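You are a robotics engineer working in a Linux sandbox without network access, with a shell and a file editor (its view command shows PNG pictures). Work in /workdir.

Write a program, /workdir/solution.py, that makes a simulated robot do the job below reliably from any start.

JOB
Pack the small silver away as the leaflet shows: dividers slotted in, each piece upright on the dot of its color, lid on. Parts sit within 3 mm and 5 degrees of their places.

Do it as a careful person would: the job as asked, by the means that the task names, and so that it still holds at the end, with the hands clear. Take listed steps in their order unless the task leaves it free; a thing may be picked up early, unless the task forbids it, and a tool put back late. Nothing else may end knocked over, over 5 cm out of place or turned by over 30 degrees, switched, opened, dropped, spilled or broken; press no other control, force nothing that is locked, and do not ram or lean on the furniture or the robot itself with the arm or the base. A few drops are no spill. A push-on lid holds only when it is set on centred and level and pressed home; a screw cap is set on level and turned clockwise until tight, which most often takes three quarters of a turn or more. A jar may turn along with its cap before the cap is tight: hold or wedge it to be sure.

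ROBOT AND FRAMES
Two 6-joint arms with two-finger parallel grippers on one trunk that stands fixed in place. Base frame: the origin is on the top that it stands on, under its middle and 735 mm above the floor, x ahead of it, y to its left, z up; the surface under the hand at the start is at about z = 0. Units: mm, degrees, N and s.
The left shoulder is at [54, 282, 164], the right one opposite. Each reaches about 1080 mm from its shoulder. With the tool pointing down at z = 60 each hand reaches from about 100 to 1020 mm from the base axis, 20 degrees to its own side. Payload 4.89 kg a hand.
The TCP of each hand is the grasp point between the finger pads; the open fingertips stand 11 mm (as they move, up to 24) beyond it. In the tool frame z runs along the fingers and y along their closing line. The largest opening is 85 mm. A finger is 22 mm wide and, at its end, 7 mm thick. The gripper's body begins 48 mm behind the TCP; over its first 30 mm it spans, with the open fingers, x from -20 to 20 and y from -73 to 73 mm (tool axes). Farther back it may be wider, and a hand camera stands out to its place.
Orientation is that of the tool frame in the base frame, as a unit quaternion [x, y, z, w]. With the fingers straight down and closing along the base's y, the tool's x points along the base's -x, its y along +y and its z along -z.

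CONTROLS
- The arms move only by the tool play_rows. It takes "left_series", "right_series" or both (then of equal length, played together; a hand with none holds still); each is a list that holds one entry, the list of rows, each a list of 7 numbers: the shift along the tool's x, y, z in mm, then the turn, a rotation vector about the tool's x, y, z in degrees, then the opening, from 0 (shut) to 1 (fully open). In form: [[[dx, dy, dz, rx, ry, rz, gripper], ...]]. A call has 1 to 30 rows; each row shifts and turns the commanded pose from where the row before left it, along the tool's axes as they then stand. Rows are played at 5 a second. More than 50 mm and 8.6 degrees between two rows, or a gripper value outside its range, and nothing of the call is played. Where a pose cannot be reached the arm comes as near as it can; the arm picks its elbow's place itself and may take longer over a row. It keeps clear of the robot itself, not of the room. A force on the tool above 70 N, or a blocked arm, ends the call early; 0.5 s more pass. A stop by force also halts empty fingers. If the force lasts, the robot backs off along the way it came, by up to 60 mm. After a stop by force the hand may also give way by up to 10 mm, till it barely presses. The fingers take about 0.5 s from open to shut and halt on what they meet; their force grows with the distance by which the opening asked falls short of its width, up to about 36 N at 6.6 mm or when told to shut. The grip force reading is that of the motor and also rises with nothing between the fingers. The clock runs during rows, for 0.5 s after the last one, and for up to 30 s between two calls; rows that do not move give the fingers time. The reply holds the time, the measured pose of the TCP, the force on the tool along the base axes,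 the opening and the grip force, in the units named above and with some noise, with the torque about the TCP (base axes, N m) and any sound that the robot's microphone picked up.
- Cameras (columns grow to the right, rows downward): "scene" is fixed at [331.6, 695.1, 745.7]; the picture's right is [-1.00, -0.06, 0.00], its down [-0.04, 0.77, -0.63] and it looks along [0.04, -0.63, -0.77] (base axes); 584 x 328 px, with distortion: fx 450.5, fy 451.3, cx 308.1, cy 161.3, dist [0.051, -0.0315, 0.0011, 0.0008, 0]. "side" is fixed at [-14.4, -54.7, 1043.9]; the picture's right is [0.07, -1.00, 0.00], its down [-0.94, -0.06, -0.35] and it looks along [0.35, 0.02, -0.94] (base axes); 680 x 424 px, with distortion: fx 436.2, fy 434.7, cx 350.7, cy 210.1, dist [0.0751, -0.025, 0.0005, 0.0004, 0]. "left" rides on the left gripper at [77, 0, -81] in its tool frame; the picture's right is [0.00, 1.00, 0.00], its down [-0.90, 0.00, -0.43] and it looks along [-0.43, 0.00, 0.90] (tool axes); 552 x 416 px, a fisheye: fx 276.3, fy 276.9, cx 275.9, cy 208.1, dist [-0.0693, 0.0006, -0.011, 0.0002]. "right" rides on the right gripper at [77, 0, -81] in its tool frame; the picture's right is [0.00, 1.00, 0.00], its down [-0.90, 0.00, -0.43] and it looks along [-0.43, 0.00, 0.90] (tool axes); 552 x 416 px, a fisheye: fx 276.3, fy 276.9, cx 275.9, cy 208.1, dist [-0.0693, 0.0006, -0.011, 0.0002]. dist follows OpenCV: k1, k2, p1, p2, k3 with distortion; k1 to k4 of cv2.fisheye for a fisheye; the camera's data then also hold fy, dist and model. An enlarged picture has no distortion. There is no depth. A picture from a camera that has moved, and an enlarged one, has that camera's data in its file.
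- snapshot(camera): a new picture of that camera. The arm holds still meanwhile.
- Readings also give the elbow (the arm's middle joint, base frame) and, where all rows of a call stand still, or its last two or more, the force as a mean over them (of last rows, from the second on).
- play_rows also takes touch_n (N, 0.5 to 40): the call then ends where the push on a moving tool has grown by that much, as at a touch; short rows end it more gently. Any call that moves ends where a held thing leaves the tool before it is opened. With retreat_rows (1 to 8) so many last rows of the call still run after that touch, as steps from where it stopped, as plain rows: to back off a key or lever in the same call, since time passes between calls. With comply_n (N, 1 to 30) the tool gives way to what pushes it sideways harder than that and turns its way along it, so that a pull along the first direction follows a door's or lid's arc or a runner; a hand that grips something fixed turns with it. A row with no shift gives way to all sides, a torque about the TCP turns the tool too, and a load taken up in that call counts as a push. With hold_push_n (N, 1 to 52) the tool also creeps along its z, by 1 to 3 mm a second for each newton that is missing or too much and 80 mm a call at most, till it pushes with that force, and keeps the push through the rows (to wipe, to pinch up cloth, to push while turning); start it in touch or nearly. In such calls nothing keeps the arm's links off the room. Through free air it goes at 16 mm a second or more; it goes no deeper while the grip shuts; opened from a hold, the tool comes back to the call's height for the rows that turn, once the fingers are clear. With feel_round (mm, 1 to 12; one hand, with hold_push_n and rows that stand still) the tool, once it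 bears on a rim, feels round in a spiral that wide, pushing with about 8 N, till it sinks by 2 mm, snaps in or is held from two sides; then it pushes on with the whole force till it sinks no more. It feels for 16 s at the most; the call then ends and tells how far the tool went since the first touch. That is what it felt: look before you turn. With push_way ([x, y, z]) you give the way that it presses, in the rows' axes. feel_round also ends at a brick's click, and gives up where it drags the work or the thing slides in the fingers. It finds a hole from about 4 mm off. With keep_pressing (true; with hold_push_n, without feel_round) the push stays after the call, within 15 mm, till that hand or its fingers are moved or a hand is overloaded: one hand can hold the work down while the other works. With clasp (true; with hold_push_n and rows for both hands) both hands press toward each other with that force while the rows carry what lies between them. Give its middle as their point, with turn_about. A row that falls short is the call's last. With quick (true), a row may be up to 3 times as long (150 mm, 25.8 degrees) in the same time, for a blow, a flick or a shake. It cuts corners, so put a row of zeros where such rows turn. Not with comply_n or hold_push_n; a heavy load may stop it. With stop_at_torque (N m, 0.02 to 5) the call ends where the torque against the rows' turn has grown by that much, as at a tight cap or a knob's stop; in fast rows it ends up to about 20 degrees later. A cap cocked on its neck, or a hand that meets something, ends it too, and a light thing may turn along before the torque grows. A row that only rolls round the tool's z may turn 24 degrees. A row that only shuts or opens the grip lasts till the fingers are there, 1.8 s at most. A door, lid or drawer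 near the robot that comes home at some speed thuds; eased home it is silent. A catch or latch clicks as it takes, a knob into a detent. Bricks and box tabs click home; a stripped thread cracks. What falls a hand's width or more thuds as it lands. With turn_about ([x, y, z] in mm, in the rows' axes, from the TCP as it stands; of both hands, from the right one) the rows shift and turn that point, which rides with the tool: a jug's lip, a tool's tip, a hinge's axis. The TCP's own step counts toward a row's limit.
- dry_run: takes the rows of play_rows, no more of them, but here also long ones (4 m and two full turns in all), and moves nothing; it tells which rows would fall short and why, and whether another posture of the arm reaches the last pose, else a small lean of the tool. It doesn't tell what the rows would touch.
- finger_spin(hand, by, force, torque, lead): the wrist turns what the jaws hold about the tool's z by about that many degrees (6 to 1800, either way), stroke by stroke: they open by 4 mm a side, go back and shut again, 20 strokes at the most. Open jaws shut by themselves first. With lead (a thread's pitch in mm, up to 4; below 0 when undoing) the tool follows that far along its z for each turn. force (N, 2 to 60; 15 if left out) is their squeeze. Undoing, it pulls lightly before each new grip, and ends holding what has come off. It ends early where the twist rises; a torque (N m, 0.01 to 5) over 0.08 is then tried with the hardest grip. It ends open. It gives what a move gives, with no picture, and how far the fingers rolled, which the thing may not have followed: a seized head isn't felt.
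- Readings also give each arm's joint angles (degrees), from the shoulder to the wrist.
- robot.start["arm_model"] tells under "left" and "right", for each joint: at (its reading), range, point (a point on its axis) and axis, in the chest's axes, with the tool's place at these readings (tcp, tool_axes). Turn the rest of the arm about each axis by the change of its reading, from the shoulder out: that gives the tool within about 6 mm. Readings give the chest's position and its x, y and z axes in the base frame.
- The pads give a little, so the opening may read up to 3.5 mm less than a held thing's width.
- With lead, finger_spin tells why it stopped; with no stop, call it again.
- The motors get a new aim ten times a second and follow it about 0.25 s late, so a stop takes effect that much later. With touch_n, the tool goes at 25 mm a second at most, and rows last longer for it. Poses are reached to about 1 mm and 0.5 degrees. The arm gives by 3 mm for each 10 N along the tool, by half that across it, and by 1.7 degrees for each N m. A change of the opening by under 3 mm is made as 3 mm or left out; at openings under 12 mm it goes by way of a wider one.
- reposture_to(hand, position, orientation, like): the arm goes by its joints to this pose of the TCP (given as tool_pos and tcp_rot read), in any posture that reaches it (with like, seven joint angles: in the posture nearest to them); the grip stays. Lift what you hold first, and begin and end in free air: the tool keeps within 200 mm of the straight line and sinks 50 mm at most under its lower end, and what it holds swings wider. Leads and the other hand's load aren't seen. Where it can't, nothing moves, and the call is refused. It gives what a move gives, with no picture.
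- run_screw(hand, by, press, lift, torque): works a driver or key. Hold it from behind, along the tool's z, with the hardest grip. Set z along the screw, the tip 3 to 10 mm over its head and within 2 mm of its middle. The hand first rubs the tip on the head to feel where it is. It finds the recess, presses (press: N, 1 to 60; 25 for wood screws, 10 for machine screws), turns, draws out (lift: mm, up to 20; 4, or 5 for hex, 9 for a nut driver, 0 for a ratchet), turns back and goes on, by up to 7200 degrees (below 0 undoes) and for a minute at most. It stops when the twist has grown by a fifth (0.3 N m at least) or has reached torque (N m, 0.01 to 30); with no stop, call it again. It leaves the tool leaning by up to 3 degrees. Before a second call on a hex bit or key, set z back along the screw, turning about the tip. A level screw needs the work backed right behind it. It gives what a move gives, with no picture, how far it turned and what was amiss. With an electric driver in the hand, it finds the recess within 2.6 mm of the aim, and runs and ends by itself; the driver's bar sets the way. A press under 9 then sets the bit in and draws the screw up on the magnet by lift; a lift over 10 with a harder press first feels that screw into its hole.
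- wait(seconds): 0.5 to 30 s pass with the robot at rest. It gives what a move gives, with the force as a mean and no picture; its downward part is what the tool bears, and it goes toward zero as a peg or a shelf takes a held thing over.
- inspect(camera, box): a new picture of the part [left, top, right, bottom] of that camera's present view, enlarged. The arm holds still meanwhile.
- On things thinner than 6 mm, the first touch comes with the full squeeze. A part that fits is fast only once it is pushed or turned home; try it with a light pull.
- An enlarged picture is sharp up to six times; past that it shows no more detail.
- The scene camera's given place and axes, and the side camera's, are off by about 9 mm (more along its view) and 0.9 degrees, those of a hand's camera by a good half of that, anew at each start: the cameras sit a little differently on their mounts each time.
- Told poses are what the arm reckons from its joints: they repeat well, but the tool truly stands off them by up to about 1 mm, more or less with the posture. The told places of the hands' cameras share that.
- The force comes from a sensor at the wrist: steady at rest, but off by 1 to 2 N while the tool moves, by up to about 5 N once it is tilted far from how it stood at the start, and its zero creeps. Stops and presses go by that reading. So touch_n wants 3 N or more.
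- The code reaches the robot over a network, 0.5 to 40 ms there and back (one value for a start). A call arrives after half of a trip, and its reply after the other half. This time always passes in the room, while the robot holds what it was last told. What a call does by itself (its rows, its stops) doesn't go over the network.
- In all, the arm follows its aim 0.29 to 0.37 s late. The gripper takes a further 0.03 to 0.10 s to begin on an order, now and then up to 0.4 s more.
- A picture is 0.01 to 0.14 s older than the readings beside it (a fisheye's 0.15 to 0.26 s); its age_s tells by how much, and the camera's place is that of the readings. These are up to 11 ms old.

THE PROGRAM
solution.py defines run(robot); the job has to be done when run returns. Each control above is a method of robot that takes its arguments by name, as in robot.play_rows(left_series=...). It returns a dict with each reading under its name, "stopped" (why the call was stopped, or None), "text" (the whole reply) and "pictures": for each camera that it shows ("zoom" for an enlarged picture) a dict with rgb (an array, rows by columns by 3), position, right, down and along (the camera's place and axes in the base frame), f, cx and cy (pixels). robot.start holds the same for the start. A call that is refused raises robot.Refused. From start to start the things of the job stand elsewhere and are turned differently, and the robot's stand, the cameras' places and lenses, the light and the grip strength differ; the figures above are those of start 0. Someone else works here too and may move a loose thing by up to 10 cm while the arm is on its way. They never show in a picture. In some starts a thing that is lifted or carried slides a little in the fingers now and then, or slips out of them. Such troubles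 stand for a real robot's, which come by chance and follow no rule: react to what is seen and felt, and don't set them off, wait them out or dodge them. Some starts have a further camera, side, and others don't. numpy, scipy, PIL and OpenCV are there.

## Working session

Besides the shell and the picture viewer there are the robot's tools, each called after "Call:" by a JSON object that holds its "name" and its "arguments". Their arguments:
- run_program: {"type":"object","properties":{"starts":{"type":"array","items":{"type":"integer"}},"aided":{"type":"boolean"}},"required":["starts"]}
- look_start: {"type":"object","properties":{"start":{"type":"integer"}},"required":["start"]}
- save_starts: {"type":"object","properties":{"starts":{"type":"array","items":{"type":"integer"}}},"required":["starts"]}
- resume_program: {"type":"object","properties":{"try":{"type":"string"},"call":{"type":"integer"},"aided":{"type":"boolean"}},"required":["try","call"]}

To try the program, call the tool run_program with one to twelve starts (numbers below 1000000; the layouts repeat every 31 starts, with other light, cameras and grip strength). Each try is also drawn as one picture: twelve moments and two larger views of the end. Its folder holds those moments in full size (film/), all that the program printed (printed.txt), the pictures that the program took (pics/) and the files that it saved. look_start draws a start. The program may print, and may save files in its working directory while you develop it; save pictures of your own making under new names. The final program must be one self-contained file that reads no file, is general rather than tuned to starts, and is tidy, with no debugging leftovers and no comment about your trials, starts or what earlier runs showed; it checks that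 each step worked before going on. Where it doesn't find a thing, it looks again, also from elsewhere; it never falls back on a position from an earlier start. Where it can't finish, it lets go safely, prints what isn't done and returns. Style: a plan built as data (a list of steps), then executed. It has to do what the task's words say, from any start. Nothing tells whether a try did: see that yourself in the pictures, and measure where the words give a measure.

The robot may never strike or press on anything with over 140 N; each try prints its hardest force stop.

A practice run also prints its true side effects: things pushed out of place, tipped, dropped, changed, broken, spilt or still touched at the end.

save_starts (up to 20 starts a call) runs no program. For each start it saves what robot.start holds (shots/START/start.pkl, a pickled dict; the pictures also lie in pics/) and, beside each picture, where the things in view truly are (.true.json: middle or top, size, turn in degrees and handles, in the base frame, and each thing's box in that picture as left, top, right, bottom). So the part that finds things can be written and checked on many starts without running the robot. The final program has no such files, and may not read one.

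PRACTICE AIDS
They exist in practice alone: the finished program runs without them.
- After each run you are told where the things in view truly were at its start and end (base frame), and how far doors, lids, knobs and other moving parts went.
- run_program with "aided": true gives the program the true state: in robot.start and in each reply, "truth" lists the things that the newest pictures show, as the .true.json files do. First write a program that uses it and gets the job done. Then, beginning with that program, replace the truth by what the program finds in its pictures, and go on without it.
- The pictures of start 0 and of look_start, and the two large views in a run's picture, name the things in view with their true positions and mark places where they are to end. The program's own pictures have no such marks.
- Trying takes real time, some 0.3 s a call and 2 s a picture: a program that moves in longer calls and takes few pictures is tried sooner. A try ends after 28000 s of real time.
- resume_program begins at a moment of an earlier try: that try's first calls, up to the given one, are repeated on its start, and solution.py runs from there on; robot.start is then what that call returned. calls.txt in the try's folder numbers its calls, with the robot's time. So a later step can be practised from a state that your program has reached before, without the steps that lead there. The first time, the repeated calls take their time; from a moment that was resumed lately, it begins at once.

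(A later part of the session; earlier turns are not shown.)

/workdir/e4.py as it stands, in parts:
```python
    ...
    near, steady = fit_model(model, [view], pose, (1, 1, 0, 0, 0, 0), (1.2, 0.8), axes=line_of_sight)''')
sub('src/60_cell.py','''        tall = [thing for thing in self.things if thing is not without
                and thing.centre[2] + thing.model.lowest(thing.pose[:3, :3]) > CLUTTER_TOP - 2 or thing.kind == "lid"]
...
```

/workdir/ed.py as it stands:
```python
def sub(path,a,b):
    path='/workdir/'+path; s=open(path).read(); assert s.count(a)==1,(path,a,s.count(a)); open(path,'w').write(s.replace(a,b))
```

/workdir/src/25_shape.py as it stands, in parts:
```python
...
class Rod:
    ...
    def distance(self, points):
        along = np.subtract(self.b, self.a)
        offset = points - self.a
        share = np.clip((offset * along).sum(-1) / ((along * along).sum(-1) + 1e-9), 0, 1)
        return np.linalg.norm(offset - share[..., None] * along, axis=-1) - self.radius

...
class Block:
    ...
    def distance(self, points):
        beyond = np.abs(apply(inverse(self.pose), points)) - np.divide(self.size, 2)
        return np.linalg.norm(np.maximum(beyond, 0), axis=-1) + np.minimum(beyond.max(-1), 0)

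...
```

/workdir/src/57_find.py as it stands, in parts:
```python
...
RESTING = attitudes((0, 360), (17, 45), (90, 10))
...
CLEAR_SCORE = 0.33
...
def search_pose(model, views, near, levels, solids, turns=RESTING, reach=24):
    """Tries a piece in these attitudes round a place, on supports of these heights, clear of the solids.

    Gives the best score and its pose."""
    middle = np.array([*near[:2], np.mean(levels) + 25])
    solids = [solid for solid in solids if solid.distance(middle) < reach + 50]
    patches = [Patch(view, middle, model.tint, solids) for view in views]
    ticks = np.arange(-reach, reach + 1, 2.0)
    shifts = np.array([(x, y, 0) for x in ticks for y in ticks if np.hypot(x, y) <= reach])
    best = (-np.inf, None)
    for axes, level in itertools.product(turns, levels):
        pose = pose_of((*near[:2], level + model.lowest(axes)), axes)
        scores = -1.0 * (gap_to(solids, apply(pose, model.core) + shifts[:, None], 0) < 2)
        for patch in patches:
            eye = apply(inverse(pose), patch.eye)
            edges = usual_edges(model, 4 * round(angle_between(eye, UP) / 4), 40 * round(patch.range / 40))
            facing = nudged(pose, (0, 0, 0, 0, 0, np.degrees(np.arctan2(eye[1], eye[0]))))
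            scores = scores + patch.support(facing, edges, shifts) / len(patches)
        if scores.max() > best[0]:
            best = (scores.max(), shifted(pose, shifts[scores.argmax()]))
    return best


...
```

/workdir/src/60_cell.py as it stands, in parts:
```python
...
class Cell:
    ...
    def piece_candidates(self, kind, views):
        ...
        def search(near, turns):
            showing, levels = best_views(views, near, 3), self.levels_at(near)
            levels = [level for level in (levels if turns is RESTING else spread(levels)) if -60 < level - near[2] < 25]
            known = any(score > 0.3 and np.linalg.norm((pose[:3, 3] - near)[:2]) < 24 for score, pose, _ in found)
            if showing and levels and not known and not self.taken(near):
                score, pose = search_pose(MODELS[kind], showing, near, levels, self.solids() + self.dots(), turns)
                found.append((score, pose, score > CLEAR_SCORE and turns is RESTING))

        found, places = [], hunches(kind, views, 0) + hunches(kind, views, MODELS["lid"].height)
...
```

```bash
cd /workdir && sed -n 1,300p src/70_hands.py
```

```text
# ---------------------------------------------------------------- moving things

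FINGER_PLAY = 13.0
LEAST_GAP = 1.5
ENTRY_HEIGHT = 34.0
BELIEVED_SLIDES = 3
PROBES = np.array([(0, 0, 0), (0.8, 0, 0), (-0.8, 0, 0), (0, 0.7, 0), (0, -0.7, 0)])
PASSING_HEIGHT, PASSING_BACK, PASSING_OPENING = 175.0, pose_of((0, 0, -110)), 36.0


@dataclass
class Way:
    """How a hand gets to a thing in this pose and away again: shifts of the tool, from the grasp up to free air."""
    hand: str
    pose: np.ndarray
    shifts: list
    cost: float


@dataclass
class Move:
    grasp: Grasp
    fetch: Way
    goals: list
    cost: float


@dataclass
class Passing:
    """The first hand's grasp on a divider and its way there, the divider's pose as it is passed, the second grasp."""
    pinch: Grasp
    fetch: Way
    pose: np.ndarray
    grasp: Grasp
    cost: float


def way_points(shifts, stride=7.0):
    return np.concatenate([np.linspace(a, b, 2 + int(np.linalg.norm(b - a) / stride))[1:]
                           for a, b in zip(shifts, shifts[1:])])


def crowding(gap, comfort):
    """A cost that grows as a gap shrinks below what is comfortable."""
    return np.where(gap < LEAST_GAP, np.inf, 10 * np.maximum(1 - gap / comfort, 0) ** 2)


class Handler(Cell):
    """Picks things up and sets them down."""

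    def __init__(self, robot):
        super().__init__(robot)
        self.held, self.grasp, self.origin, self.free_force = None, None, None, 0.0
        self.exit, self.ruled_out, self.vouched_for, self.slides = [], [], [], 0

    # ------------------------------------------------------------ planning

    def pose_costs(self, hand, tools, balls, load, solids):
        """How awkward it is for the arm to take up each of these tool poses."""
        joints = solve_joints(hand, tools, POSTURE)
        fine = ~np.isnan(joints).any(1) & (np.abs(joints[:, 4] - 90) < 68) & (np.abs(joints[:, 5]) < 166)
        costs = np.full(len(tools), np.inf)
        if fine.any():
            joints, centres = joints[fine], balls_at(tools[fine], balls)
            near = [solid for solid in solids if solid.distance(tools[0, :3, 3]) < 330]
            links = gap_to(self.high_solids()[1:], *rod_balls(arm_rods(hand, joints)[4:], 5))
            costs[fine] = (crowding(gap_to(near, centres, balls[:, 3]), 11) + crowding(links - 8, 25) / 3
                           + crowding(gap_to([TABLE_TOP, self.mat], centres, balls[:, 3]), 5) / 2
                           + crowding(own_gap(hand, joints, PARKED, load), 25) / 3)
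        return costs

    def ways_out(self, thing, pose, tool, balls):
        """Shifts that take the hand above the clutter: straight up or, for a piece, first a little aside."""
        lowest = (apply(tool, balls[:, :3])[:, 2] - balls[:, 3]).min()
        bottom = pose[2, 3] - thing.model.lowest(pose[:3, :3]) - 0.2 * thing.model.radius * (thing.kind not in PIECES)
        rise = max(CLUTTER_TOP + 8 - min(lowest, bottom), 45)
        ahead = np.cross(tool[:3, 1], UP)
        asides = [-32 * tool[:3, 2], 35 * ahead, -35 * ahead] if thing.kind in PIECES else []
        detours = [[0 * UP, 4 * UP, 4 * UP + aside, aside * (1, 1, 0) + rise * UP] for aside in asides]
        return [[0 * UP, rise * UP], *detours]

    def best_way(self, hand, thing, poses, grasp, limit=np.inf):
        """The best way for this grasp on a thing in one of the poses, or None if none costs less than the limit."""
        model, solids = thing.model, self.solids(thing)
        poses = np.reshape([pose @ model.symmetries for pose in poses], (-1, 4, 4))
        tools = poses @ grasp.tool
        fine = (np.abs(tools[:, 2, 1]) < 0.4) & (tools[:, 2, 2] < -0.2)
        for other_hand, tool in self.ruled_out:
            fine &= (other_hand != hand) | (np.abs(tools - tool)[:, :3] / (0.2, 0.2, 0.2, 15) > 1).any((1, 2))
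        poses, tools = poses[fine], tools[fine]
        balls, load = hand_balls(grasp.width + FINGER_PLAY), placed(inverse(grasp.tool), model.balls)
        start = self.arms[hand].joints if hand == self.hand else READY
        effort = (np.degrees(np.arccos(np.clip(-tools[:, 2, 2], -1, 1))) / 28) ** 2 + 12 * tools[:, 2, 1] ** 2
        effort += grasp.risk + np.nan_to_num(np.abs(solve_joints(hand, tools, POSTURE) - start)[:, 5]) / 250
        at_grasp, best = effort + self.pose_costs(hand, tools, balls, load, solids), None
        for k in np.argsort(at_grasp)[:10]:
            for shifts in self.ways_out(thing, poses[k], tools[k], balls):
                if at_grasp[k] + 0.4 * (len(shifts) - 2) >= limit:
                    break
                path = np.array([shifted(tools[k], shift) for shift in way_points(shifts)])
                cost = max(at_grasp[k], effort[k] + self.pose_costs(hand, path, balls, load, solids).max())
                cost += 0.4 * (len(shifts) - 2)
                if thing.kind in PIECES and cost < limit:
                    brush = gap_to(model.solids(poses[k]), balls_at(path, balls), balls[:, 3]).min()
                    scrape = gap_to(solids + [self.mat] * (len(shifts) > 2), balls_at(path[1:], load), load[:, 3]).min()
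                    cost += crowding(brush, 4.5) + crowding(max(scrape + 3, LEAST_GAP), 8)
                if cost < limit:
                    best, limit = Way(hand, poses[k], shifts, cost), cost
        return best

    def plan_move(self, thing, goals, limit):
        """The cheapest move below the limit that takes a thing to one of the goal poses, or None."""
        best = None
        for hand in self.hands():
            change = 1.0 * (hand != self.hand)
            for grasp in thing.model.grasps:
                fetch = self.best_way(hand, thing, [thing.pose], grasp, limit - change)
                bring = fetch and self.best_way(hand, thing, goals, grasp, limit - change - fetch.cost)
                if bring:
                    limit = change + fetch.cost + bring.cost
                    best = Move(grasp, fetch, goals, limit)
        return best

    def spare_places(self, thing, turns):
        """Poses for a piece, turned in these ways, on the roomiest free spots of the mat."""
        spots = TABLE.places(MAT_Z + 12)[::8, ::8].reshape(-1, 3)
        racks = [solid for holder in self.holders for solid in holder.solids()]
        room = np.min([gap_to(self.solids(thing), spots[:, None], 0), gap_to(racks, spots[:, None], 33),
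                       self.beside_box(spots), 1.5 * self.within_mat(spots)], 0)
        chosen = []
        for k in np.argsort(-room):
            if room[k] > 36 and len(chosen) < 3 and all(np.linalg.norm(spots[k] - spot) > 70 for spot in chosen):
                chosen.append(spots[k])
        return [pose_of((*spot[:2], MAT_Z + thing.model.lowest(turn)), turn) for spot in chosen for turn in turns]

    def free_holders(self, thing):
        """The poses in which a divider could stand in a holder."""
        solids = [solid for other in self.things if other is not thing for solid in other.solids()]
        return [holder.pose for holder in self.holders if holder.kind == thing.kind
                and gap_to(solids, balls_at(holder.pose[None], thing.model.balls), 0)[0] > 5]

    def clear_places(self, thing):
        """Poses near where it lay in which a pinched divider has most room to fall flat on the mat."""
        (x, y, _), axes = self.origin[:3, 3], self.origin[:3, :3]
        poses = np.array([pose_of((x, y, MAT_Z + 4 + thing.model.lowest(axes)) + step * heading(way), rot_z(yaw) @ axes)
                          for step in (15, 30, 50, 80) for way in range(0, 360, 30) for yaw in (-15, 0, 15)])
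        room = gap_to(self.solids(thing), balls_at(poses, thing.model.balls), 0)
        room = np.minimum(room, self.within_mat(poses[:, :3, 3]) - 20)
        return [poses[k] for k in np.argsort(-room)[:4] if room[k] > 2]

    def resting_places(self, thing):
        """Lists of poses in which the held thing may be left for now, the best first."""
        hanging = [turn @ DOWN @ self.grasp.tool[:3, :3].T for turn in attitudes((0, 45))]
        as_held = [shifted(pose, 10 * UP) for pose in self.spare_places(thing, hanging)]
        back = [[shifted(self.origin, rise * UP)] for rise in (0, 5, 12, 25)]
        if thing.kind in PIECES:
            return [self.spare_places(thing, [LEVEL]), self.spare_places(thing, attitudes((90, 45))), as_held, *back]
        if thing.kind in DIVIDERS:
            return [self.free_holders(thing), self.clear_places(thing), *back, as_held]
        return back

    def plan_shove(self, thing):
        """How shut fingertips push a leaning divider off its support: the hand and three tool poses, or None."""
        model, solids, best = thing.model, self.solids(thing), (40, None)
        rising = model.height * thing.pose[:3, 2] * np.sign(thing.pose[2, 2])
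        push = unit(np.cross(UP, thing.pose[:3, 0]))
        push *= -np.sign(push @ rising)
        stroke = 12 - (rising @ push if rising[2] > 0.6 * model.height else 0)
        for hand, place, yaw in itertools.product(HANDS, model.pinch_places, range(0, 360, 90)):
            x, y, z = apply(thing.pose, (place, 0, 0)) + rising / 2 - (11 if yaw % 180 else 7) * push
            touch = pose_of((x, y, max(z - 7, MAT_Z + 3) + fingertip(0)), rot_z(yaw_of(thing.pose) + yaw) @ DOWN)
            start, end = shifted(touch, -5 * push), shifted(touch, stroke * push)
            top = shifted(start, (CLUTTER_TOP + 35 - start[2, 3]) * UP)
            path = np.array(line(top, start, 7) + line(start, end, 4))
            cost = self.pose_costs(hand, path, hand_balls(0), NO_LOAD, solids).max()
            cost += abs(place) / 8 + (hand != self.hand)
            if cost < best[0]:
                best = (cost, (hand, top, start, end))
        return best[1]

    def pinches(self, thing):
        """The grasps across a fallen divider that a hand can get to, each with its way, the easiest first."""
        found = [(pinch, self.best_way(hand, thing, [thing.pose], pinch, 45))
                 for hand in HANDS for pinch in thing.model.edge_grasps(thing.pose)]
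        return sorted(((pinch, way) for pinch, way in found if way), key=lambda entry: entry[1].cost)

    def meeting_cost(self, giver, giving, taking):
        """How awkward it is for the two hands to meet at these tool poses."""
        joints, fine = zip(*[self.reachable(hand, np.array([tool, tool @ PASSING_BACK]))
                             for hand, tool in ((giver, giving), (other_than(giver), taking))])
        a, b = (placed(tool, hand_balls(PASSING_OPENING)) for tool in (giving, taking))
        gap = (cdist(a[:, :3], b[:, :3]) - a[:, 3:] - b[:, 3]).min()
        return np.abs(joints)[..., 5].sum() / 150 + crowding(gap - 8, 25) if np.all(fine) else np.inf

    def plan_passing(self, thing, pinches):
        """The best way to pass a pinched divider to the other hand, which can stand it in a holder, or None.

        The hands meet over the holders if they can, where a slip does least harm."""
        model, holders, pairs, best = thing.model, self.free_holders(thing), [], None
        for taker, place, yaw in itertools.product(HANDS, model.pinch_places[::2], (0, 180)):
            grasp = model.face_grasp(place, yaw, 5)
            bring = self.best_way(taker, thing, holders, grasp, 45)
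            pairs += [(fetch.cost + bring.cost + abs(abs(pinch.contact[0] - place) - 90) / 12, pinch, fetch, grasp)
                      for pinch, fetch in pinches
                      if bring and fetch.hand != taker and abs(pinch.contact[0] - place) > 55]
        x, y, _ = np.mean([holder.centre for holder in self.holders], 0)
        for share, ahead in itertools.product((1, 0.8, 0.5, 0), (20, 80)):
            for cost, pinch, fetch, grasp in sorted(pairs, key=lambda pair: pair[0])[:80]:
                lean = rot_x(-MIRROR[fetch.hand][1] * thing.tilt / 2)
                held_out = pose_of((x + ahead, share * y, PASSING_HEIGHT), lean)
                pose = min(held_out @ model.symmetries, key=lambda pose: (pose @ pinch.tool)[2, 2])
                cost += self.meeting_cost(fetch.hand, pose @ pinch.tool, pose @ grasp.tool)
                if cost < (best.cost if best else np.inf):
                    best = Passing(pinch, fetch, pose, grasp, cost)
            if best:
                break
        return best

    def next_move(self, thing, goal):
        """A move to the goal or, where that is awkward, to a place from which the piece can be taken better."""
        best = self.plan_move(thing, [goal], 45)
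        if thing.kind in PIECES and (best is None or best.cost > 8):
            best = self.plan_move(thing, self.spare_places(thing, [LEVEL]), best.cost - 7 if best else 45) or best
        if thing.kind in PIECES and (best is None or best.cost > 25):
            lying = [pose for pose in self.spare_places(thing, attitudes((90, 45))) if self.easy_from(thing, pose)]
            best = self.plan_move(thing, lying, best.cost - 14 if best else 45) or best
        return best

    def easy_from(self, thing, pose):
        """Whether a piece that lay like this could be stood up without trouble."""
        grasps = [grasp for grasp in thing.model.grasps if 0.6 < -grasp.tool[2, 2] < 0.8]
        return any(self.best_way(hand, thing, [pose], grasp, 8) for hand in self.hands() for grasp in grasps)

    # ------------------------------------------------------------ looking out

    def confirm(self, thing):
        """Looks for a resting thing from where the hand is, and refits its place if it is small enough to see whole."""
        views, solids = [self.arm.close_up(thing.corners(8))], self.solids(thing)
        pose, share = fit_model(thing.model, views, thing.pose, (3, 3, 0, 0, 0, 2), (4, 2, 1.2, 0.8), solids, LEVEL)
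        if thing.model.radius > 100:
            return share > 0.2 and apart(pose, thing.pose)[0] < 4.5
        thing.pose = pose if share > 0.35 else thing.pose
        return share > 0.35

    def check_neighbours(self, target):
        """Makes sure that the pieces round the target still are where they were."""
        view = self.arm.snapshot()
        for thing in list(self.things):
            near = thing.kind in PIECES and np.linalg.norm(thing.centre - target.centre) < 190
            if near and thing.home is None and thing not in self.vouched_for and not self.shows(view, thing):
                self.vouched_for.append(thing)
                if not self.examine(thing):
                    self.lose(thing)
                return False
        return True

    def shows(self, view, thing):
        """False if the view has a clear sight of a piece's place and the piece is not to be seen there."""
        points = ball_points(thing.centre, 20)
        if (view.sees(points) & clear_sight(view.eye, points, self.solids(thing))).mean() < 0.7:
            return True
        level = thing.centre[2] - thing.model.lowest(thing.pose[:3, :3])
        return search_pose(thing.model, [view], thing.centre, [level], (), [thing.pose[:3, :3]], 6)[0] > 0.1

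    def check_hold(self):
        """Looks how the held thing sits in the fingers; False if that can't be told, or if a divider has slid.

        A divider that seems to slide time after time is left to the sense of touch."""
        arm, thing = self.arm, self.held
        arm.settle()
        thing.pose = arm.pose @ inverse(self.grasp.tool)
        if thing.kind in DIVIDERS:
            mark = self.grasp.contact[0] + thing.model.to_mark
            around = ball_points(apply(thing.pose, (mark - 6, 0, thing.model.height / 2)), 30)
            slid = self.slides < BELIEVED_SLIDES and thing.model.has_slid(arm.close_up(around), thing.pose, mark)
            self.slides += slid
            return not slid
        view, pads = arm.close_up(thing.corners(14)), pose_of(apply(thing.pose, self.grasp.contact), arm.pose[:3, :3])
        pose, share = fit_held(thing.model, view, thing.pose, pads)
        if share > 0.35:
            thing.pose = pose
            self.grasp = replace(self.grasp, tool=inverse(pose) @ arm.pose, contact=apply(inverse(pose), pads[:3, 3]))
        return share > 0.35

    # ------------------------------------------------------------ the moves

    def enter(self, route):
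        """Follows tool poses down from free air. Gives False if the hand or its load touches something."""
        poses = [pose for a, b in zip([self.arm.aim, *route], route) for pose in line(a, b, 5)]
        if not self.arm.can_follow(poses):
            self.ruled_out.append((self.hand, route[-1]))
            raise Trouble(f"the {self.hand} arm can't get down there")
        self.exit = route[::-1]
        if self.arm.play(poses, touch_n=5):
            return False
        self.arm.go_exactly(route[-1])
        self.free_force = self.arm.read("wrist_force")[2]
        return True

    def pull_free(self):
```

```bash
cd /workdir && sed -n 301,600p src/70_hands.py; cat src/80_job.py
```

```text
        """Lifts a divider or the lid off the box; if the box comes along, sets it down again and lets go."""
        arm, thing, start = self.arm, self.held, self.arm.aim
        arm.slide(shifted(start, (ENTRY_HEIGHT - 2) * UP), stride=4)
        arm.settle()
        if self.free_force - arm.read("wrist_force")[2] > (5 if thing.kind == "lid" else 1.3):
            arm.slide(start, stride=1.5, touch_n=8)
            self.let_go()
            raise Trouble(f"the {thing.kind} sticks to the box")

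    def leave(self):
        """Takes the hand back up the way it came."""
        arm, thing = self.arm, self.held
        if self.exit and thing is not None and thing.kind not in PIECES and self.beside_box(thing.centre) < 0:
            self.pull_free()
        while len(self.exit) > 1 and self.exit[0][2, 3] < arm.aim[2, 3] + 1:
            self.exit.pop(0)
        route = [pose_of(pose[:3, 3], arm.aim[:3, :3]) for pose in self.exit]
        if route:
            arm.play([pose for a, b in zip([arm.aim, *route], route) for pose in line(a, b, 7)])
        self.exit = []

    def approach(self, way, grasp, **options):
        """Goes to the top of a way down."""
        try:
            self.travel(shifted(way.pose @ grasp.tool, way.shifts[-1]), **options)
        except NoWay:
            self.ruled_out.append((way.hand, way.pose @ grasp.tool))
            raise

    def pick(self, thing, grasp, way):
        arm, self.vouched_for = self.arms[way.hand], [thing]
        while True:
            thing.pose = way.pose
            self.use(way.hand).set_jaw(grasp.width + FINGER_PLAY)
            self.approach(way, grasp)
            if self.check_neighbours(thing):
                break
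            way = self.best_way(way.hand, thing, [thing.pose], grasp, way.cost + 5)
            if way is None:
                raise Trouble(f"the things round the {thing.kind} have moved")
        if not self.confirm(thing):
            raise Trouble(f"the {thing.kind} is no longer there")
        if not self.enter([shifted(thing.pose @ grasp.tool, shift) for shift in way.shifts[::-1]]):
            raise Trouble(f"something is in the way to the {thing.kind}")
        if thing.snags < 2 and not (self.confirm(thing) and apart(thing.pose @ grasp.tool, arm.pose)[0] < 3):
            thing.snags += 1
            raise Trouble(f"the {thing.kind} is not between the fingers")
        if thing.is_fallen_divider and arm.slide(shifted(arm.aim, -9 * UP), stride=0.8, touch_n=4):
            arm.go_exactly(shifted(arm.aim, (fingertip(grasp.width) - fingertip(arm.opening)) * UP))
        tool = inverse(thing.pose) @ arm.pose
        if not grasp.width - 5 < arm.grip(0) < grasp.width + 2.5:
            arm.grip(grasp.width + FINGER_PLAY)
            raise Trouble(f"the fingers missed the {thing.kind}")
        squared = grasp.tool[:3, :3] @ rot_y(turn_of(grasp.tool[:3, :3].T @ tool[:3, :3])[1])
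        centred = tool[:3, 3] - (tool[:3, 3] - grasp.tool[:3, 3]) @ squared[:, 1] * squared[:, 1]
        self.held, self.grasp, self.origin = thing, replace(grasp, tool=pose_of(centred, squared)), thing.pose
        thing.home, thing.snags = None, 0
        self.leave()

    def bring(self, goals):
        """Carries the held thing to above one of the goal poses; gives the way down."""
        way = self.best_way(self.hand, self.held, goals, self.grasp)
        if way is None:
            raise Trouble(f"no way to set the {self.held.kind} down")
        load = placed(inverse(self.grasp.tool), self.held.model.balls)
        self.approach(way, self.grasp, load=load, without=self.held, stride=30)
        return way

    def short_of(self, goal):
        """How far the held thing is above its goal."""
        return self.arm.pose[2, 3] - (goal @ self.grasp.tool)[2, 3]

    def come_down(self, goal, way, height):
        """Takes the held thing down to this height above its goal. Gives False if it touches something before."""
        tool = goal @ self.grasp.tool
        shifts = [shift for shift in way.shifts[:0:-1] if shift[2] > height] + [height * UP]
        return self.enter([shifted(tool, shift) for shift in shifts])

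    def lower(self, way):
        """Lowers the held thing till it rests on something."""
        height, stride = (4, 1) if self.held.kind in PIECES else (ENTRY_HEIGHT, 1.5)
        if self.come_down(way.pose, way, height):
            self.arm.slide(shifted(way.pose @ self.grasp.tool, -12 * UP), stride=stride, touch_n=5)

    def press_home(self, goal, force, leeway):
        """Presses the held thing down, and feels about if it stays more than the leeway above its goal."""
        arm, tool = self.arm, goal @ self.grasp.tool
        for width in (0, 1.2, 2.6):
            if width:
                start = pose_of((*tool[:2, 3], arm.aim[2, 3]), tool[:3, :3])
                spiral = [width * np.sin(np.radians(turn / 4)) * heading(turn) for turn in np.linspace(0, 720, 28)]
                arm.play([shifted(start, offset) for offset in spiral], hold_push_n=7)
            arm.play([arm.aim] * 8, hold_push_n=force)
            if self.short_of(goal) < leeway:
                return

    def slot_in(self, way):
        """Lowers a divider into its slots, trying a little to each side where it catches."""
        arm = self.arm
        box, share = self.fit_box([arm.close_up(apply(self.box, RIM_EDGES.points))], self.box, 1, (1.8, 1.2))
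        if share < 0.35:
            raise Trouble("the box is not where it was")
        goal = box @ inverse(self.box) @ way.pose
        if not (self.come_down(goal, way, ENTRY_HEIGHT) and self.check_hold()):
            raise Trouble(f"the {self.held.kind} has slid in the fingers")
        for probe in PROBES:
            tool = goal @ pose_of(probe) @ self.grasp.tool
            arm.go_exactly(shifted(tool, ENTRY_HEIGHT * UP))
            arm.slide(shifted(tool, -6 * UP), stride=1.4, touch_n=4)
            if self.short_of(goal) < 11:
                return

    def let_go(self):
        self.held.pose = self.arm.pose @ inverse(self.grasp.tool)
        self.arm.grip(self.grasp.width + FINGER_PLAY)
        self.held = None
        self.leave()

    def put(self, goals):
        """Sets the held thing down in one of the goal poses."""
        thing = self.held
        for _ in range(3):
            way, before = self.bring(goals), self.grasp
            if not self.check_hold():
                raise Trouble(f"the {thing.kind} has slid in the fingers")
            if (np.array(apart(before.tool, self.grasp.tool)) < (4, 5)).all():
                break
        if thing.kind in DIVIDERS:
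            self.slot_in(way)
        else:
            self.lower(way)
        if thing.kind == "lid":
            self.press_home(way.pose, 28, 11)
        if self.short_of(way.pose) > 12:
            raise Trouble(f"the {thing.kind} does not go down")
        self.let_go()
        thing.pose = way.pose

    def put_back(self):
        """Gets rid of the held thing: a divider in a holder, a piece on a free spot, else where it came from."""
        thing = self.held
        if thing.kind not in DIVIDERS:
            self.check_hold()
        choices = (goals for limit, goals in itertools.product((30, np.inf), self.resting_places(thing))
                   if self.best_way(self.hand, thing, goals, self.grasp, limit))
        way = self.bring(next(choices, []))
        self.lower(way)
        in_holder = thing.kind in DIVIDERS and way.pose[2, 2] > 0.99
        if in_holder:
            self.press_home(way.pose, 14, 2)
        self.let_go()
        thing.pose = way.pose if in_holder else thing.pose

    def pass_over(self, pose, grasp):
        """Holds a divider out in this pose and lets the other hand take it."""
        giver, taker, thing = self.arm, self.arm.other, self.held
        load = placed(inverse(self.grasp.tool), thing.model.balls)
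        self.travel(pose @ self.grasp.tool, load=load, without=thing, stride=25)
        giver.go_exactly(pose @ self.grasp.tool)
        thing.pose = pose
        taker.set_jaw(PASSING_OPENING)
        self.swing(taker, solve_joints(taker.hand, pose @ grasp.tool @ PASSING_BACK, POSTURE)[0])
        taker.settle()
        try:
            arrived = not taker.slide(pose @ grasp.tool, stride=4, touch_n=5)
            if not (arrived and 1 < taker.grip(0) < 12):
                raise Trouble(f"the {taker.hand} hand missed the {thing.kind}")
            self.hand, self.grasp = taker.hand, grasp
        finally:
            empty = self.arm.other
            empty.grip(FULL_OPENING / 2)
            empty.slide(empty.aim @ PASSING_BACK, stride=8)
        self.use(taker.hand)

    def shove(self, thing, hand, top, start, end):
        """Pushes a leaning divider till it falls flat."""
        arm = self.use(hand)
        arm.set_jaw(0)
        self.travel(top)
        if not self.enter([top, start]):
            raise Trouble(f"something is in the way to the {thing.kind}")
        arm.slide(end, stride=1.5, touch_n=6)
        stroke = arm.aim[:3, 3] - start[:3, 3]
        x, y, _ = thing.centre + stroke - 3 * unit(stroke)
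        thing.pose = pose_of((x, y, MAT_Z + thing.model.size[1] / 2), rot_z(yaw_of(thing.pose)) @ rot_x(90))
        self.leave()

    def stand_up(self, thing):
        """Takes a fallen divider a step nearer to standing in a holder.

        One that leans would swivel in a pinch, so it is pushed flat. One that lies flat is pinched and passed to the
        other hand, which stands it up; where the hands can't meet like that, it is first laid on a free spot."""
        shove = self.plan_shove(thing) if 15 < abs(thing.tilt - 90) < 72 else None
        if shove:
            self.shove(thing, *shove)
            return
        pinches = self.pinches(thing)
        if not pinches:
            thing.snags += 1
            raise Trouble(f"no way to take the fallen {thing.kind}")
        passing = self.plan_passing(thing, pinches)
        if passing is None:
            self.pick(thing, *pinches[0])
        else:
            self.pick(thing, passing.pinch, passing.fetch)
            self.pass_over(passing.pose, passing.grasp)
        self.put_back()

    def feel_ends(self, thing):
        """Presses a divider that stands in the box down at both ends, with shut fingers; gives how high each is."""
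        model = thing.model
        way = min(filter(None, (self.best_way(hand, thing, [thing.pose], model.grasps[0]) for hand in self.hands())),
                  key=lambda way: way.cost + 9 * (way.hand != self.hand), default=None)
        if way is None:
            raise Trouble(f"no way to the {thing.kind}")
        arm, axes, heights = self.use(way.hand), way.pose[:3, :3].T @ thing.pose[:3, :3] @ DOWN, []
        arm.set_jaw(0)
        for place in model.press_places:
            tool = thing.pose @ pose_of((place, 3, model.height / 2 + fingertip(0)), axes)
            self.travel(shifted(tool, 46 * UP))
            self.exit = [arm.aim]
            if arm.slide(shifted(tool, -9 * UP), stride=2, touch_n=5):
                arm.play([arm.aim] * 6, hold_push_n=14)
            heights.append(arm.pose[2, 3] - tool[2, 3])
            self.leave()
        return heights

    def make_room(self, thing, goal):
        """Sets a piece aside that is close to this thing or to its goal; gives False if there is none to move.

        A packed piece is taken out only to get at a piece that is stuck beside it."""
        def gap(pose):
            return gap_to(thing.solids() + thing.model.solids(goal), pose[None, None, :3, 3], 0)[0]

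        stuck = thing.kind in PIECES and thing.snags > 1
        near = [other for other in self.things if other is not thing and other.kind in PIECES
                and (gap(other.pose) < 90 if other.home is None else stuck and gap(other.pose) < 36)]
        for other in sorted(near, key=lambda other: gap(other.pose)):
            if not self.examine(other):
                self.lose(other)
            for turns in ([LEVEL], attitudes((90, 45))):
                move = self.plan_move(other, [pose for pose in self.spare_places(other, turns) if gap(pose) > 100], 22)
                if move:
                    self.pick(other, move.grasp, move.fetch)
                    self.put(move.goals)
                    return True
        return False

    def recover(self):
        """After a mishap: brings the hand up and empties it."""
        thing, arm = self.held, self.arm
        if thing is not None:
            thing.pose = arm.pose @ inverse(self.grasp.tool)
            if arm.dropped or arm.opening < max(self.grasp.width - 9, 1):
                self.held = None
                self.things.remove(thing)
                self.last_seen = thing.centre
        arm.dropped = arm.other.dropped = False
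        self.leave()
        if self.held is not None:
            self.use(self.hand)
            self.put_back()


# ---------------------------------------------------------------- the job

ALLOWED_SHIFT, ALLOWED_TURN = 2.0, 3.5
ATTEMPTS, MOVES_AN_ATTEMPT = 14, 9


def places_for(*kinds):
    return [(kind, number) for kind in kinds for number in range(COUNTS[kind])]


class Packer(Handler):
    """Carries out the steps of the plan."""

    def __init__(self, robot):
        super().__init__(robot)
        self.upset = False

    def home_of(self, kind, number):
        """A place in the box's frame."""
        if kind in PIECES:
            dots = [dot for dot, taker in zip(DOTS, self.dot_kinds) if taker == kind]
            return pose_of(dots[number] + MODELS[kind].height / 2 * UP)
        return SEATS[kind][number]

    def off_place(self, thing, goal):
        """A thing's shift from its goal, and the turn as far as that matters."""
        turns = [apart(goal @ symmetry, thing.pose)[1] for symmetry in Slab.symmetries]
        return (inverse(goal) @ thing.pose)[:3, 3], thing.tilt if thing.kind in PIECES else min(turns)

    def looks_in_place(self, thing, goal):
        shift, turn = self.off_place(thing, goal)
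        return np.linalg.norm(shift) < ALLOWED_SHIFT and turn < ALLOWED_TURN

    def feels_in_place(self, thing, goal):
        """Whether a divider is in its slots and, once pressed, stands on the box's floor at both ends."""
        shift, turn = self.off_place(thing, goal)
        if np.linalg.norm(shift[:2]) > 4 or turn > 15:
            return False
        thing.pose = goal
        heights = self.feel_ends(thing)
        if min(heights) < -5:
            self.lose(thing)
        if max(heights) > 2.5:
            slope = np.diff(heights)[0] / np.diff(thing.model.press_places)[0]
            thing.pose = nudged(goal, (0, 0, np.mean(heights), 0, -np.degrees(np.arctan(slope)), 0))
        return max(heights) <= 2.5

    def is_in_place(self, thing, goal):
        """Checks where a thing is: a divider in the box by touch, anything else by sight."""
        if thing.kind in DIVIDERS and self.feels_in_place(thing, goal):
            return True
        if not self.examine(thing):
            self.lose(thing)
        return thing.kind not in DIVIDERS and self.looks_in_place(thing, goal)

    def choose(self, kind, home):
        """The thing to put in this place: the one that is there already, else the nearest; awkward ones come last."""
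        def trouble(thing):
            lying = thing.tilt > 8 and thing.centre[2] < 40
            return apart(thing.pose, self.box @ home)[0] + 300 * lying + 500 * thing.snags * (thing.home is None)

        free = [thing for thing in self.things if thing.home is None or np.allclose(thing.home, home)]
        return min((thing for thing in free if thing.kind == kind), key=trouble)

    def catch_up(self):
        """After a mishap, looks for the box and the lid, and for whatever has gone missing."""
        if self.upset:
            self.things = [thing for thing in self.things if thing.kind != "lid" or self.examine(thing)]
            self.find_box()
            self.upset = False
        self.find_missing()

    def pack(self, kind, number):
        """Gets a thing of this kind into its place and sees that it is there."""
        self.catch_up()
        home = self.home_of(kind, number)
        thing, goal = self.choose(kind, home), self.box @ home
        for _ in range(MOVES_AN_ATTEMPT):
            if self.is_in_place(thing, goal):
                thing.home, self.slides = home, 0
                return
            if thing.is_fallen_divider:
                self.stand_up(thing)
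                continue
            move = self.next_move(thing, goal)
            if (move is None or move.cost > 22) and self.make_room(thing, goal):
                continue
            if move is None:
                thing.snags += 1
                raise Trouble(f"no way to take the {kind}")
            self.pick(thing, move.grasp, move.fetch)
            self.put(move.goals)
        raise Trouble(f"the {kind} does not stay in its place")

    def check_pieces(self):
        """Looks at the pieces in the box once more and puts right those that are not on their dots."""
        self.find_box()
        wrong = []
        for side in (-1, 1):
            corners = apply(self.box, rectangle_edges(62, 78, 25).points + (0, 72 * side, 0))
            views = self.look(corners, 250, (14, 26), 3)
            for kind, number in places_for(*PIECES):
                home = self.home_of(kind, number)
                thing, in_view = self.choose(kind, home), side * (home[1, 3] + 1) > 0
                if in_view and not (self.measure(thing, views) and self.looks_in_place(thing, self.box @ home)):
                    wrong.append((kind, number))
        for kind, number in wrong:
            self.pack(kind, number)

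    def close_box(self):
        self.catch_up()
        if self.beside_box(self.choose("lid", SEATS["lid"][0]).centre) > 50:
            self.check_pieces()
        self.pack("lid", 0)

    def clear_hands(self):
        for hand in self.hands():
            self.arms[hand].set_jaw(FULL_OPENING)
            if np.abs(self.arms[hand].joints - PARKED).max() > 3:
                self.swing(self.arms[hand], READY)

    def carry_out(self, step):
        """Tries a step till it works; gives False if it does not."""
        for _ in range(ATTEMPTS):
            try:
                if self.hand:
                    self.recover()
                step.action(self, *step.details)
                return True
            except (Trouble, self.robot.Refused, ValueError, cv2.error) as trouble:
                print(f"{step.name}: {trouble}")
                self.upset = True
        return False


@dataclass
class Step:
    name: str
    action: callable
    details: tuple = ()


def make_plan():
    """The steps in the leaflet's order."""
    return [Step("find the box and the things", Packer.get_to_know),
            *[Step(f"pack {kind} {number + 1} of {COUNTS[kind]}", Packer.pack, (kind, number))
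              for kind, number in places_for(*DIVIDERS, *PIECES)],
            Step("check the pieces and put the lid on", Packer.close_box),
            Step("take the hands away", Packer.clear_hands)]


def run(robot):
    packer, plan = Packer(robot), make_plan()
    for k, step in enumerate(plan):
        if not packer.carry_out(step):
            packer.carry_out(plan[-1])
            print("Not done: " + "; ".join(left.name for left in plan[k:-1] or plan[k:]))
            return
    print("The box is packed and its lid is on.")
```

```bash
cd /workdir && cat t35.py t30.py t31.py; cat drop3.py ps.py; cat dev.py; cat lib.py
```

```text
from t30 import *
if __name__=='__main__':
  ims=[]
  for run,n,true,false in (('032_start134',5,(283,-54,47),[(286,46,76),(222,150,68),(280,148,60)]),('032_start134',6,(283,-54,47),[(268,114,55),(204,162,63),(266,88,69)]),('033_start134',1,(283,-54,47),[(200,144,39),(204,60,95)]),('033_start134',3,(283,-54,47),[(266,112,61),(248,-8,79),(208,114,93)]),('033_start134',5,(283,-54,47),[(200,-50,39),(214,-74,39)]),('032_start135',6,(139,-26,27),[(274,48,86),(200,-24,81),(206,54,96)]),('031_start134',4,(312,-60,69),[(286,-4,76),(186,-12,87)])):
    c,views=stock(run,n); 
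    for mode in (0,):
        out=[]
        for k,p in enumerate([true]+false):
            p=np.array(p,float)
            s,q=search_pose(MODELS['cup'],best_views(views,p,3),p,spread(c.levels_at(p)),c.solids()+c.dots(),TUMBLED,12); out.append(f'{s:.2f}'+(f' ({np.linalg.norm(q[:3,3]-p):.0f}mm)' if k==0 else ''))
            if k==0 and mode==2: ims+=[np.clip(255*(x.rgb/255)**.7*(0.55+0.45*x.shown[...,None]),0,255) for x in LAST]
        print(run,n,mode,out,flush=True)

from lib import *
import sys,time
def stock(run,n):
    D=pickle.load(open(f'runs/{run}/stock{n}.pkl','rb')); c=Packer.__new__(Packer); c.arms={h:FakeArm(h) for h in HANDS}; c.ruled_out=[]; c.held=None
    restore(c,D['state']); return c,[unpack(v) for v in D['views']]
if __name__=='__main__':
  ims=[]
  for run,n,true in (('031_start133',4,(318,-84,69)),('031_start134',4,(312,-60,69)),('031_start133',5,(318,-84,69))):
    c,views=stock(run,n); true=np.array(true,float); m=MODELS['cup']
    print(run,[ (h.round(),) for r in (0,64) for h in hunches('cup',views,r) if np.linalg.norm((h-true)[:2])<45], len(hunches('cup',views,0)),len(hunches('cup',views,64)))
    sh=best_views(views,true,3)
    for turns,levels in ((RESTING,(8,50,72)),(RESTING,np.arange(8,73,8)),(TUMBLED,np.arange(8,73,8))):
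        t=time.time(); s,p=search_pose(m,sh,true,levels,c.solids(),turns); print('  ',round(s,2),p[:3,3],angle_between(p[:3,2],UP),round(time.time()-t,1))
    for v in sh:
        im=draw(v,p,m.edges(apply(inverse(p),v.eye)),s=3); u=(v.pixels(true)*3).astype(int); im=np.pad(im,((250,250),(250,250),(0,0))); ims.append(im[u[1]+50:u[1]+450,u[0]+50:u[0]+450])
  save('a.png',ims,3)
from t30 import *
for a in sys.argv[1:]:
    run,n=a.split(':'); c,views=stock(run,n)
    for kind in c.missing():
        t=time.time(); r=c.candidates(kind,views); print(a,kind,c.last_seen,round(time.time()-t),'s',' '.join(f'{t.centre.round()}{t.tilt:.0f}{"!" if u else "?"}' for t,u in r[:7]))


# ======== injected drops during the carry (development only)
DROP_KINDS=PIECES; LAST_STEP=17; DROP_P=0.55; DROP_MAX=6; ATTEMPTS=9; PER_STEP=1
_play=Arm.play; _dropped=[]; _rng=[]; _step=[None]; _pk=[None]; _n=[0]
def _play2(arm,poses,**o):
    self=_pk[0]; t=self.held if self else None
    if not _rng: _rng.append(np.random.default_rng(int(abs(arm.robot.start['left_tool_pos'][0])*10+time.time())%100000))
    r=_rng[0]
    if t is not None and t.kind in DROP_KINDS and _dropped.count(_step[0])<PER_STEP and sys._getframe(1).f_code.co_name=='swing' and len(poses)>3 and not t.is_fallen_divider and arm is self.arm and _n[0]<DROP_MAX:
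        _dropped.append(_step[0])
        lid=[x for x in self.things if x.kind=='lid'][0]
        P=np.array([(p@inverse(self.grasp.tool))[:3,3] for p in poses])
        onlid=np.flatnonzero(Block(lid.pose,(300,126,999)).distance(P)<0); onbox=np.flatnonzero(self.beside_box(P)<10)
        if r.random()<DROP_P or (len(onlid) and t.kind!='lid'):
            k=int(r.choice(onlid)) if len(onlid) and r.random()<0.8 else int(r.choice(onbox)) if len(onbox) else int(r.integers(len(poses)))
            k=min(k,28); _n[0]+=1
            _play(arm,poses[:k+1]) if k<2 else _play(arm,poses[:k-1])
            rest=poses[k+1:k+2] if k<2 else poses[k-1:k+1]
            arm.set_jaw(self.grasp.width+r.uniform(8,14)); _play(arm,rest or [arm.aim]); _play(arm,[arm.aim]*2); arm.dropped=True
            raise Trouble(f'INJECTED drop at {P[k].round()} lid {k in onlid} box {k in onbox}')
    return _play(arm,poses,**o)
Arm.play=_play2
_co=Packer.carry_out
def _carry(self,step): _step[0]=step.name; _pk[0]=self; return _co(self,step)
Packer.carry_out=_carry
_mp=make_plan
def make_plan(): return _mp()[:LAST_STEP]+_mp()[-1:]
DROP_KINDS=PIECES[1:]; DROP_P=1; DROP_MAX=9; PER_STEP=2


# ======== development instrumentation
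import sys, os
LOG=open('log.txt','w')
def log(*a): print(*a,file=LOG,flush=True)
class Spy:
    def __init__(s,r): s.r=r; s.start=r.start; s.Refused=r.Refused; s.truth=[]; s.n=0; s.last=None
    def __getattr__(s,name):
        f=getattr(s.r,name)
        def g(**k):
            s.n+=1
            try: o=f(**k)
            except s.Refused as e:
                log('REFUSED',s.n,name,e); raise
            if o.get('pictures') and 'truth' in o: s.truth=o['truth']
            if o.get('stopped') and 'as was asked' not in o['stopped']: print('STOP',s.n,o['stopped']); log('STOP',s.n,o['text'])
            elif 'hold_push_n' in k or o.get('stopped'):
                h='left' if 'left_series' in k else 'right'
                log('   call',s.n,{a:b for a,b in k.items() if 'series' not in a},'pos',o[h+'_tool_pos'],'F',o[h+'_wrist_force'],'T',o[h+'_torque'],'touch' if o.get('stopped') else '',[l for l in o['text'].split('\n') if 'sound' in l or 'heard' in l])
            elif name=='dry_run' and 'fall short' in o['text']: log('   dry',s.n,o['text'][:300])
            s.last=o
            return o
        return g
def true_of(spy,kind,pos):
    c=[t for t in spy.truth if NAME.get(t['name'])==kind]
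    return min(c,key=lambda t:np.linalg.norm(np.array(t['centre'])-pos)) if c else None
def state_of(c):
    return dict(arms={h:dict(correction=a.correction,balance=a.balance,jaw=a.jaw,outlook=a.outlook.astype(np.float16),lens=vars(a.lens),frame=a.frame) for h,a in c.arms.items()},boxes=c.boxes,dots=c.dot_kinds,things=[(t.kind,t.pose,t.home) for t in c.things],leaflet=[vars(s) for s in c.leaflet],mat=c.mat and vars(c.mat),holders=[(t.kind,t.pose) for t in c.holders],hand=c.hand,last_seen=c.last_seen,random=c.random)
def restore(c,d):
    for h,a in c.arms.items():
        e=d['arms'][h]; a.correction,a.balance,a.jaw,a.outlook,a.lens,a.frame=e['correction'],e['balance'],e['jaw'],e['outlook'].astype(np.float32),Lens(**e['lens']),e['frame']
    c.boxes,c.dot_kinds,c.hand,c.last_seen,c.random=d['boxes'],d['dots'],d['hand'],d['last_seen'],d['random']
    c.letdowns=[]; c.things=[Thing(*t) for t in d['things']]; c.leaflet=[Block(**s) for s in d['leaflet']]; c.mat=Block(**d['mat']); c.holders=[Thing(*s) if isinstance(s,tuple) else Thing(DIVIDERS[int(s['size'][0]<200)],s['pose']@pose_of((0,0,11))) for s in d['holders']]
def instrument(spy):
    g=globals(); fm=g['fit_model']; cnt=[0]; t0=time.time(); seen={}
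    depth=[0]
    def note(model,views,pose,p,sh,who,solids=(),axes=None,slack=None):
        kind=[k for k,m in MODELS.items() if m is model][0]
        t=true_of(spy,kind,p[:3,3])
        err=f'err={np.round(p[:3,3]-t["centre"]+(12*p[:3,2] if kind=="lid" else 0),1)} tt={t.get("tilt")}' if t else ''
        cnt[0]+=1
        log(f'  fit{cnt[0]} c{spy.n} {who} {kind} sh={sh:.2f} at={np.round(p[:3,3],1)} mv={apart(p,pose)[0]:.1f}/{apart(p,pose)[1]:.1f} t={angle_between(p[:3,2],UP):.1f} y={yaw_of(p):.1f} {err}')
        for v in views:
            if not hasattr(v,'num'):
                v.num=len(seen); seen[v.num]=1; pickle.dump(pack(v),open(f'view{v.num}.pkl','wb'))
        pickle.dump(dict(views=[v.num for v in views],kind=kind,pose=pose,out=p,truth=t,solids=[(type(s).__name__,vars(s)) for s in solids],axes=axes,slack=slack,who=who,share=sh),open(f'fit{cnt[0]}.pkl','wb'))
    def fit(model,views,pose,slack,reaches,solids=(),axes=None,tinted=True):
        p,sh=fm(model,views,pose,slack,reaches,solids,axes,tinted)
        if not depth[0]: note(model,views,pose,p,sh,sys._getframe(1).f_code.co_name,solids,axes,slack)
        return p,sh
    g['fit_model']=fit
    fs,fh=g['fit_slab'],g['fit_held']
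    def slab(model,views,pose,solids):
        depth[0]+=1; p,sh=fs(model,views,pose,solids); depth[0]-=1; note(model,views,pose,p,sh,'slab',solids); return p,sh
    def held(model,view,pose,pads):
        depth[0]+=1; p,sh=fh(model,view,pose,pads); depth[0]-=1; note(model,[view],pose,p,sh,'held',axes=pads); return p,sh
    g['fit_slab'],g['fit_held']=slab,held
    def wrap(cls,name,fmt):
        f=getattr(cls,name)
        def w(self,*a,**k):
            t=time.time(); r=f(self,*a,**k); m=fmt(self,a,r)
            if m: log(f' {name} c{spy.n} {time.time()-t:.1f}s',m)
            return r
        setattr(cls,name,w)
    wrap(Handler,'next_move',lambda s,a,r:f'{a[0].kind} {a[0].centre} tilt {a[0].tilt:.0f} -> '+(f'{r.fetch.hand} cost {r.cost:.1f}/{r.fetch.cost:.1f} slant {angle_between(r.grasp.tool[:3,2],-UP):.0f} legs {len(r.fetch.shifts)} goals {len(r.goals)} {r.goals[0][:3,3]}' if r else 'None'))
    for nm in ('lower','slot_in'): wrap(Handler,nm,lambda s,a,r:f'short {s.short_of(a[0].pose):.1f} goal {a[0].pose[:3,3]} {yaw_of(a[0].pose):.2f}')
    wrap(Handler,'press_home',lambda s,a,r:f'short {s.short_of(a[0]):.1f}')
    wrap(Handler,'feel_ends',lambda s,a,r:f'{np.array(r)}')
    wrap(Handler,'pull_free',lambda s,a,r:f'free {s.free_force} now {s.arm.read("wrist_force")}')
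    wrap(Handler,'plan_passing',lambda s,a,r:f'tilt {a[0].tilt:.0f} pinches {len(a[1])} '+(f'{r.fetch.hand} pinch {r.pinch.contact[0]:.0f} w {r.pinch.width:.1f} cost {r.fetch.cost:.1f}/{r.cost:.1f} take {r.grasp.contact[0]:.0f} at {r.pose[:3,3]}' if r else 'NO PLAN'))
    wrap(Handler,'plan_shove',lambda s,a,r:f'tilt {a[0].tilt:.0f} at {a[0].centre} '+(f'{r[0]} {r[2][:3,3]} -> {r[3][:3,3]} yaw {yaw_of(r[2]):.0f}' if r else 'NO SHOVE'))
    wrap(Handler,'stand_up',lambda s,a,r:'done')
    wrap(Cell,'find_box',lambda s,a,r:f'{s.box[:3,3]} {yaw_of(s.box):.2f}')
    hs=Divider.has_slid
    def slid(m,view,pose,mark):
        r=hs(m,view,pose,mark); cnt[0]+=1; view.num=len(seen); seen[view.num]=1; pickle.dump(pack(view),open(f'view{view.num}.pkl','wb'))
        kind=[k for k,x in MODELS.items() if x is m][0]; t=true_of(spy,kind,pose[:3,3])
        pickle.dump(dict(views=[view.num],kind=kind,pose=pose,out=pose,truth=t,solids=[],who='slid'),open(f'fit{cnt[0]}.pkl','wb'))
        log(f'  fit{cnt[0]} c{spy.n} has_slid {r}',f'err={np.round(pose[:3,3]-t["centre"],1)} ttilt={t.get("tilt")}' if t else ''); return r
    Divider.has_slid=slid
    wrap(Handler,'pick',lambda s,a,r:f'opening {s.arm.opening} F {s.arm.read("wrist_force")}')
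    wrap(Handler,'shows',lambda s,a,r:not r and f'NOT SHOWN {a[1].kind} {a[1].centre}')
    wrap(Handler,'put_back',lambda s,a,r:'done')
    wrap(Cell,'fit_box',lambda s,a,r:f'{r[0][:3,3]-s.box[:3,3]} {yaw_of(r[0])-yaw_of(s.box):.2f} sh={r[1]:.2f}')
    wrap(Cell,'candidates',lambda s,a,r:f'{a[0]} '+' '.join(f'{t.centre}{t.tilt:.0f}{"!" if u else "?"}' for t,u in r[:8]))
    ts=Cell.take_stock; ks=[0]
    def take(self,views):
        ks[0]+=1; pickle.dump(dict(views=[pack(v) for v in views],state=state_of(self)),open(f'stock{ks[0]}.pkl','wb')); log(f' stock{ks[0]} c{spy.n}',len(views),self.missing()); ts(self,views)
    Cell.take_stock=take
    rec=Handler.recover
    def recover(self):
        rec(self); pickle.dump(state_of(self),open(f'state{spy.n}.pkl','wb')); log(f' state{spy.n}')
    Handler.recover=recover
    co=Packer.carry_out
    def carry(self,step):
        log('==',step.name,f'c{spy.n} {time.time()-t0:.0f}s'); return co(self,step)
    Packer.carry_out=carry
    pr=print
    def both(*a,**k):
        e=sys.exc_info()[1]
        if isinstance(e,(ValueError,cv2.error)): import traceback; pr(traceback.format_exc(),file=LOG,flush=True); pr('CRASH-GUARD')
        if 'file' not in k: pr('!!',*a,file=LOG,flush=True)
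        pr(*a,**k)
    g['print']=both
final_run=run
def run(robot):
    spy=Spy(robot); instrument(spy)
    if 'RESUME' in globals():
        d=pickle.loads(__import__('base64').b64decode(RESUME[0])); init=Packer.__init__; mp=make_plan
        spy.start=dict(robot.start,pictures={h:robot.snapshot(camera=h)['pictures'][h] for h in HANDS}); spy.n=RESUME[2]+2
        def start(self,r): init(self,r); restore(self,d)
        Packer.__init__=start; globals()['make_plan']=lambda: mp()[RESUME[1]:RESUME[3]]
    final_run(spy)
import glob
exec(''.join(open(f).read() for f in sorted(glob.glob('/workdir/src/*.py'))+['/workdir/dev_common.py']))
def draw(v,pose,edges,im=None,col=(255,255,0),s=1):
    if im is None: im=cv2.resize((255*np.clip(v.rgb/255,0,1)**0.75).astype(np.uint8),None,fx=s,fy=s,interpolation=cv2.INTER_CUBIC)
    for p in v.pixels(apply(pose,edges.points)):
        cv2.circle(im,tuple(int(x) for x in ((p+.5)*s-.5)*16),16,col,-1,cv2.LINE_AA,4)
    return im
def save(name,ims,cols=3,size=None):
    if size: ims=[cv2.resize(i,(size,int(i.shape[0]*size/i.shape[1])),interpolation=cv2.INTER_AREA) for i in ims]
    h=max(i.shape[0] for i in ims);w=max(i.shape[1] for i in ims)
    o=np.zeros((h*((len(ims)+cols-1)//cols),w*cols,3),np.uint8)
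    for k,i in enumerate(ims): o[k//cols*h:k//cols*h+i.shape[0],k%cols*w:k%cols*w+i.shape[1]]=np.clip(i,0,255)
    cv2.imwrite('/workdir/tmp/'+name,o[...,::-1])
NAME={'cordial cup':'cup','pepper pot':'pepper pot','salt cellar':'salt cellar','storage box lid':'lid','long divider':'long divider','short divider':'short divider'}
def wb(v,d):
    v=unpack(v); v.rgb*=np.float32(np.array([200,190,165])/d['floor']*d['floor'].mean()/185); return v

def loadfit(run,n):
    D=pickle.load(open(f'runs/{run}/fit{n}.pkl','rb'))
    D['views']=[unpack(pickle.load(open(f'runs/{run}/view{v}.pkl','rb'))) for v in D['views']]
    D['solids']=[globals()[a](**b) for a,b in D['solids']]
    return D

exec('def restore'+open('/workdir/dev.py').read().split('def restore')[1].split('def instrument')[0])
class FakeArm(Arm):
    def __init__(s,hand): s.hand=hand; s.q=READY.copy()
    joints=property(lambda s:s.q)
def offline(path):
    c=Packer.__new__(Packer); c.arms={h:FakeArm(h) for h in HANDS}; c.ruled_out=[]; c.held=None
    restore(c,pickle.load(open(path,'rb'))); return c
```

```bash
cd /workdir && python3 - <<'E'
from ed import sub
sub('src/57_find.py','solid.distance(middle) < reach + 50]','solid.distance(middle) < reach + 85]')
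sub('src/60_cell.py','''                found.append((score, pose, score > CLEAR_SCORE and turns is RESTING))
''','''                score *= min(len(showing) / 2, 1)
                found.append((score, pose, score > CLEAR_SCORE and turns is RESTING))
''')
E
nproc; (time python3 t35.py) 2>&1 | tail -12
```

```text
2
032_start134 5 0 ['0.12 (1mm)', '0.09', '0.07', '0.06']
032_start134 6 0 ['0.22 (7mm)', '0.02', '0.06', '0.03']
033_start134 1 0 ['0.17 (2mm)', '0.27', '0.19']
033_start134 3 0 ['0.16 (2mm)', '0.03', '0.11', '0.15']
033_start134 5 0 ['0.21 (11mm)', '0.25', '0.31']
032_start135 6 0 ['0.28 (6mm)', '0.09', '0.09', '0.08']
031_start134 4 0 ['0.26 (3mm)', '0.12', '0.13']

real	1m16.898s
user	1m16.685s
sys	0m0.220s
```

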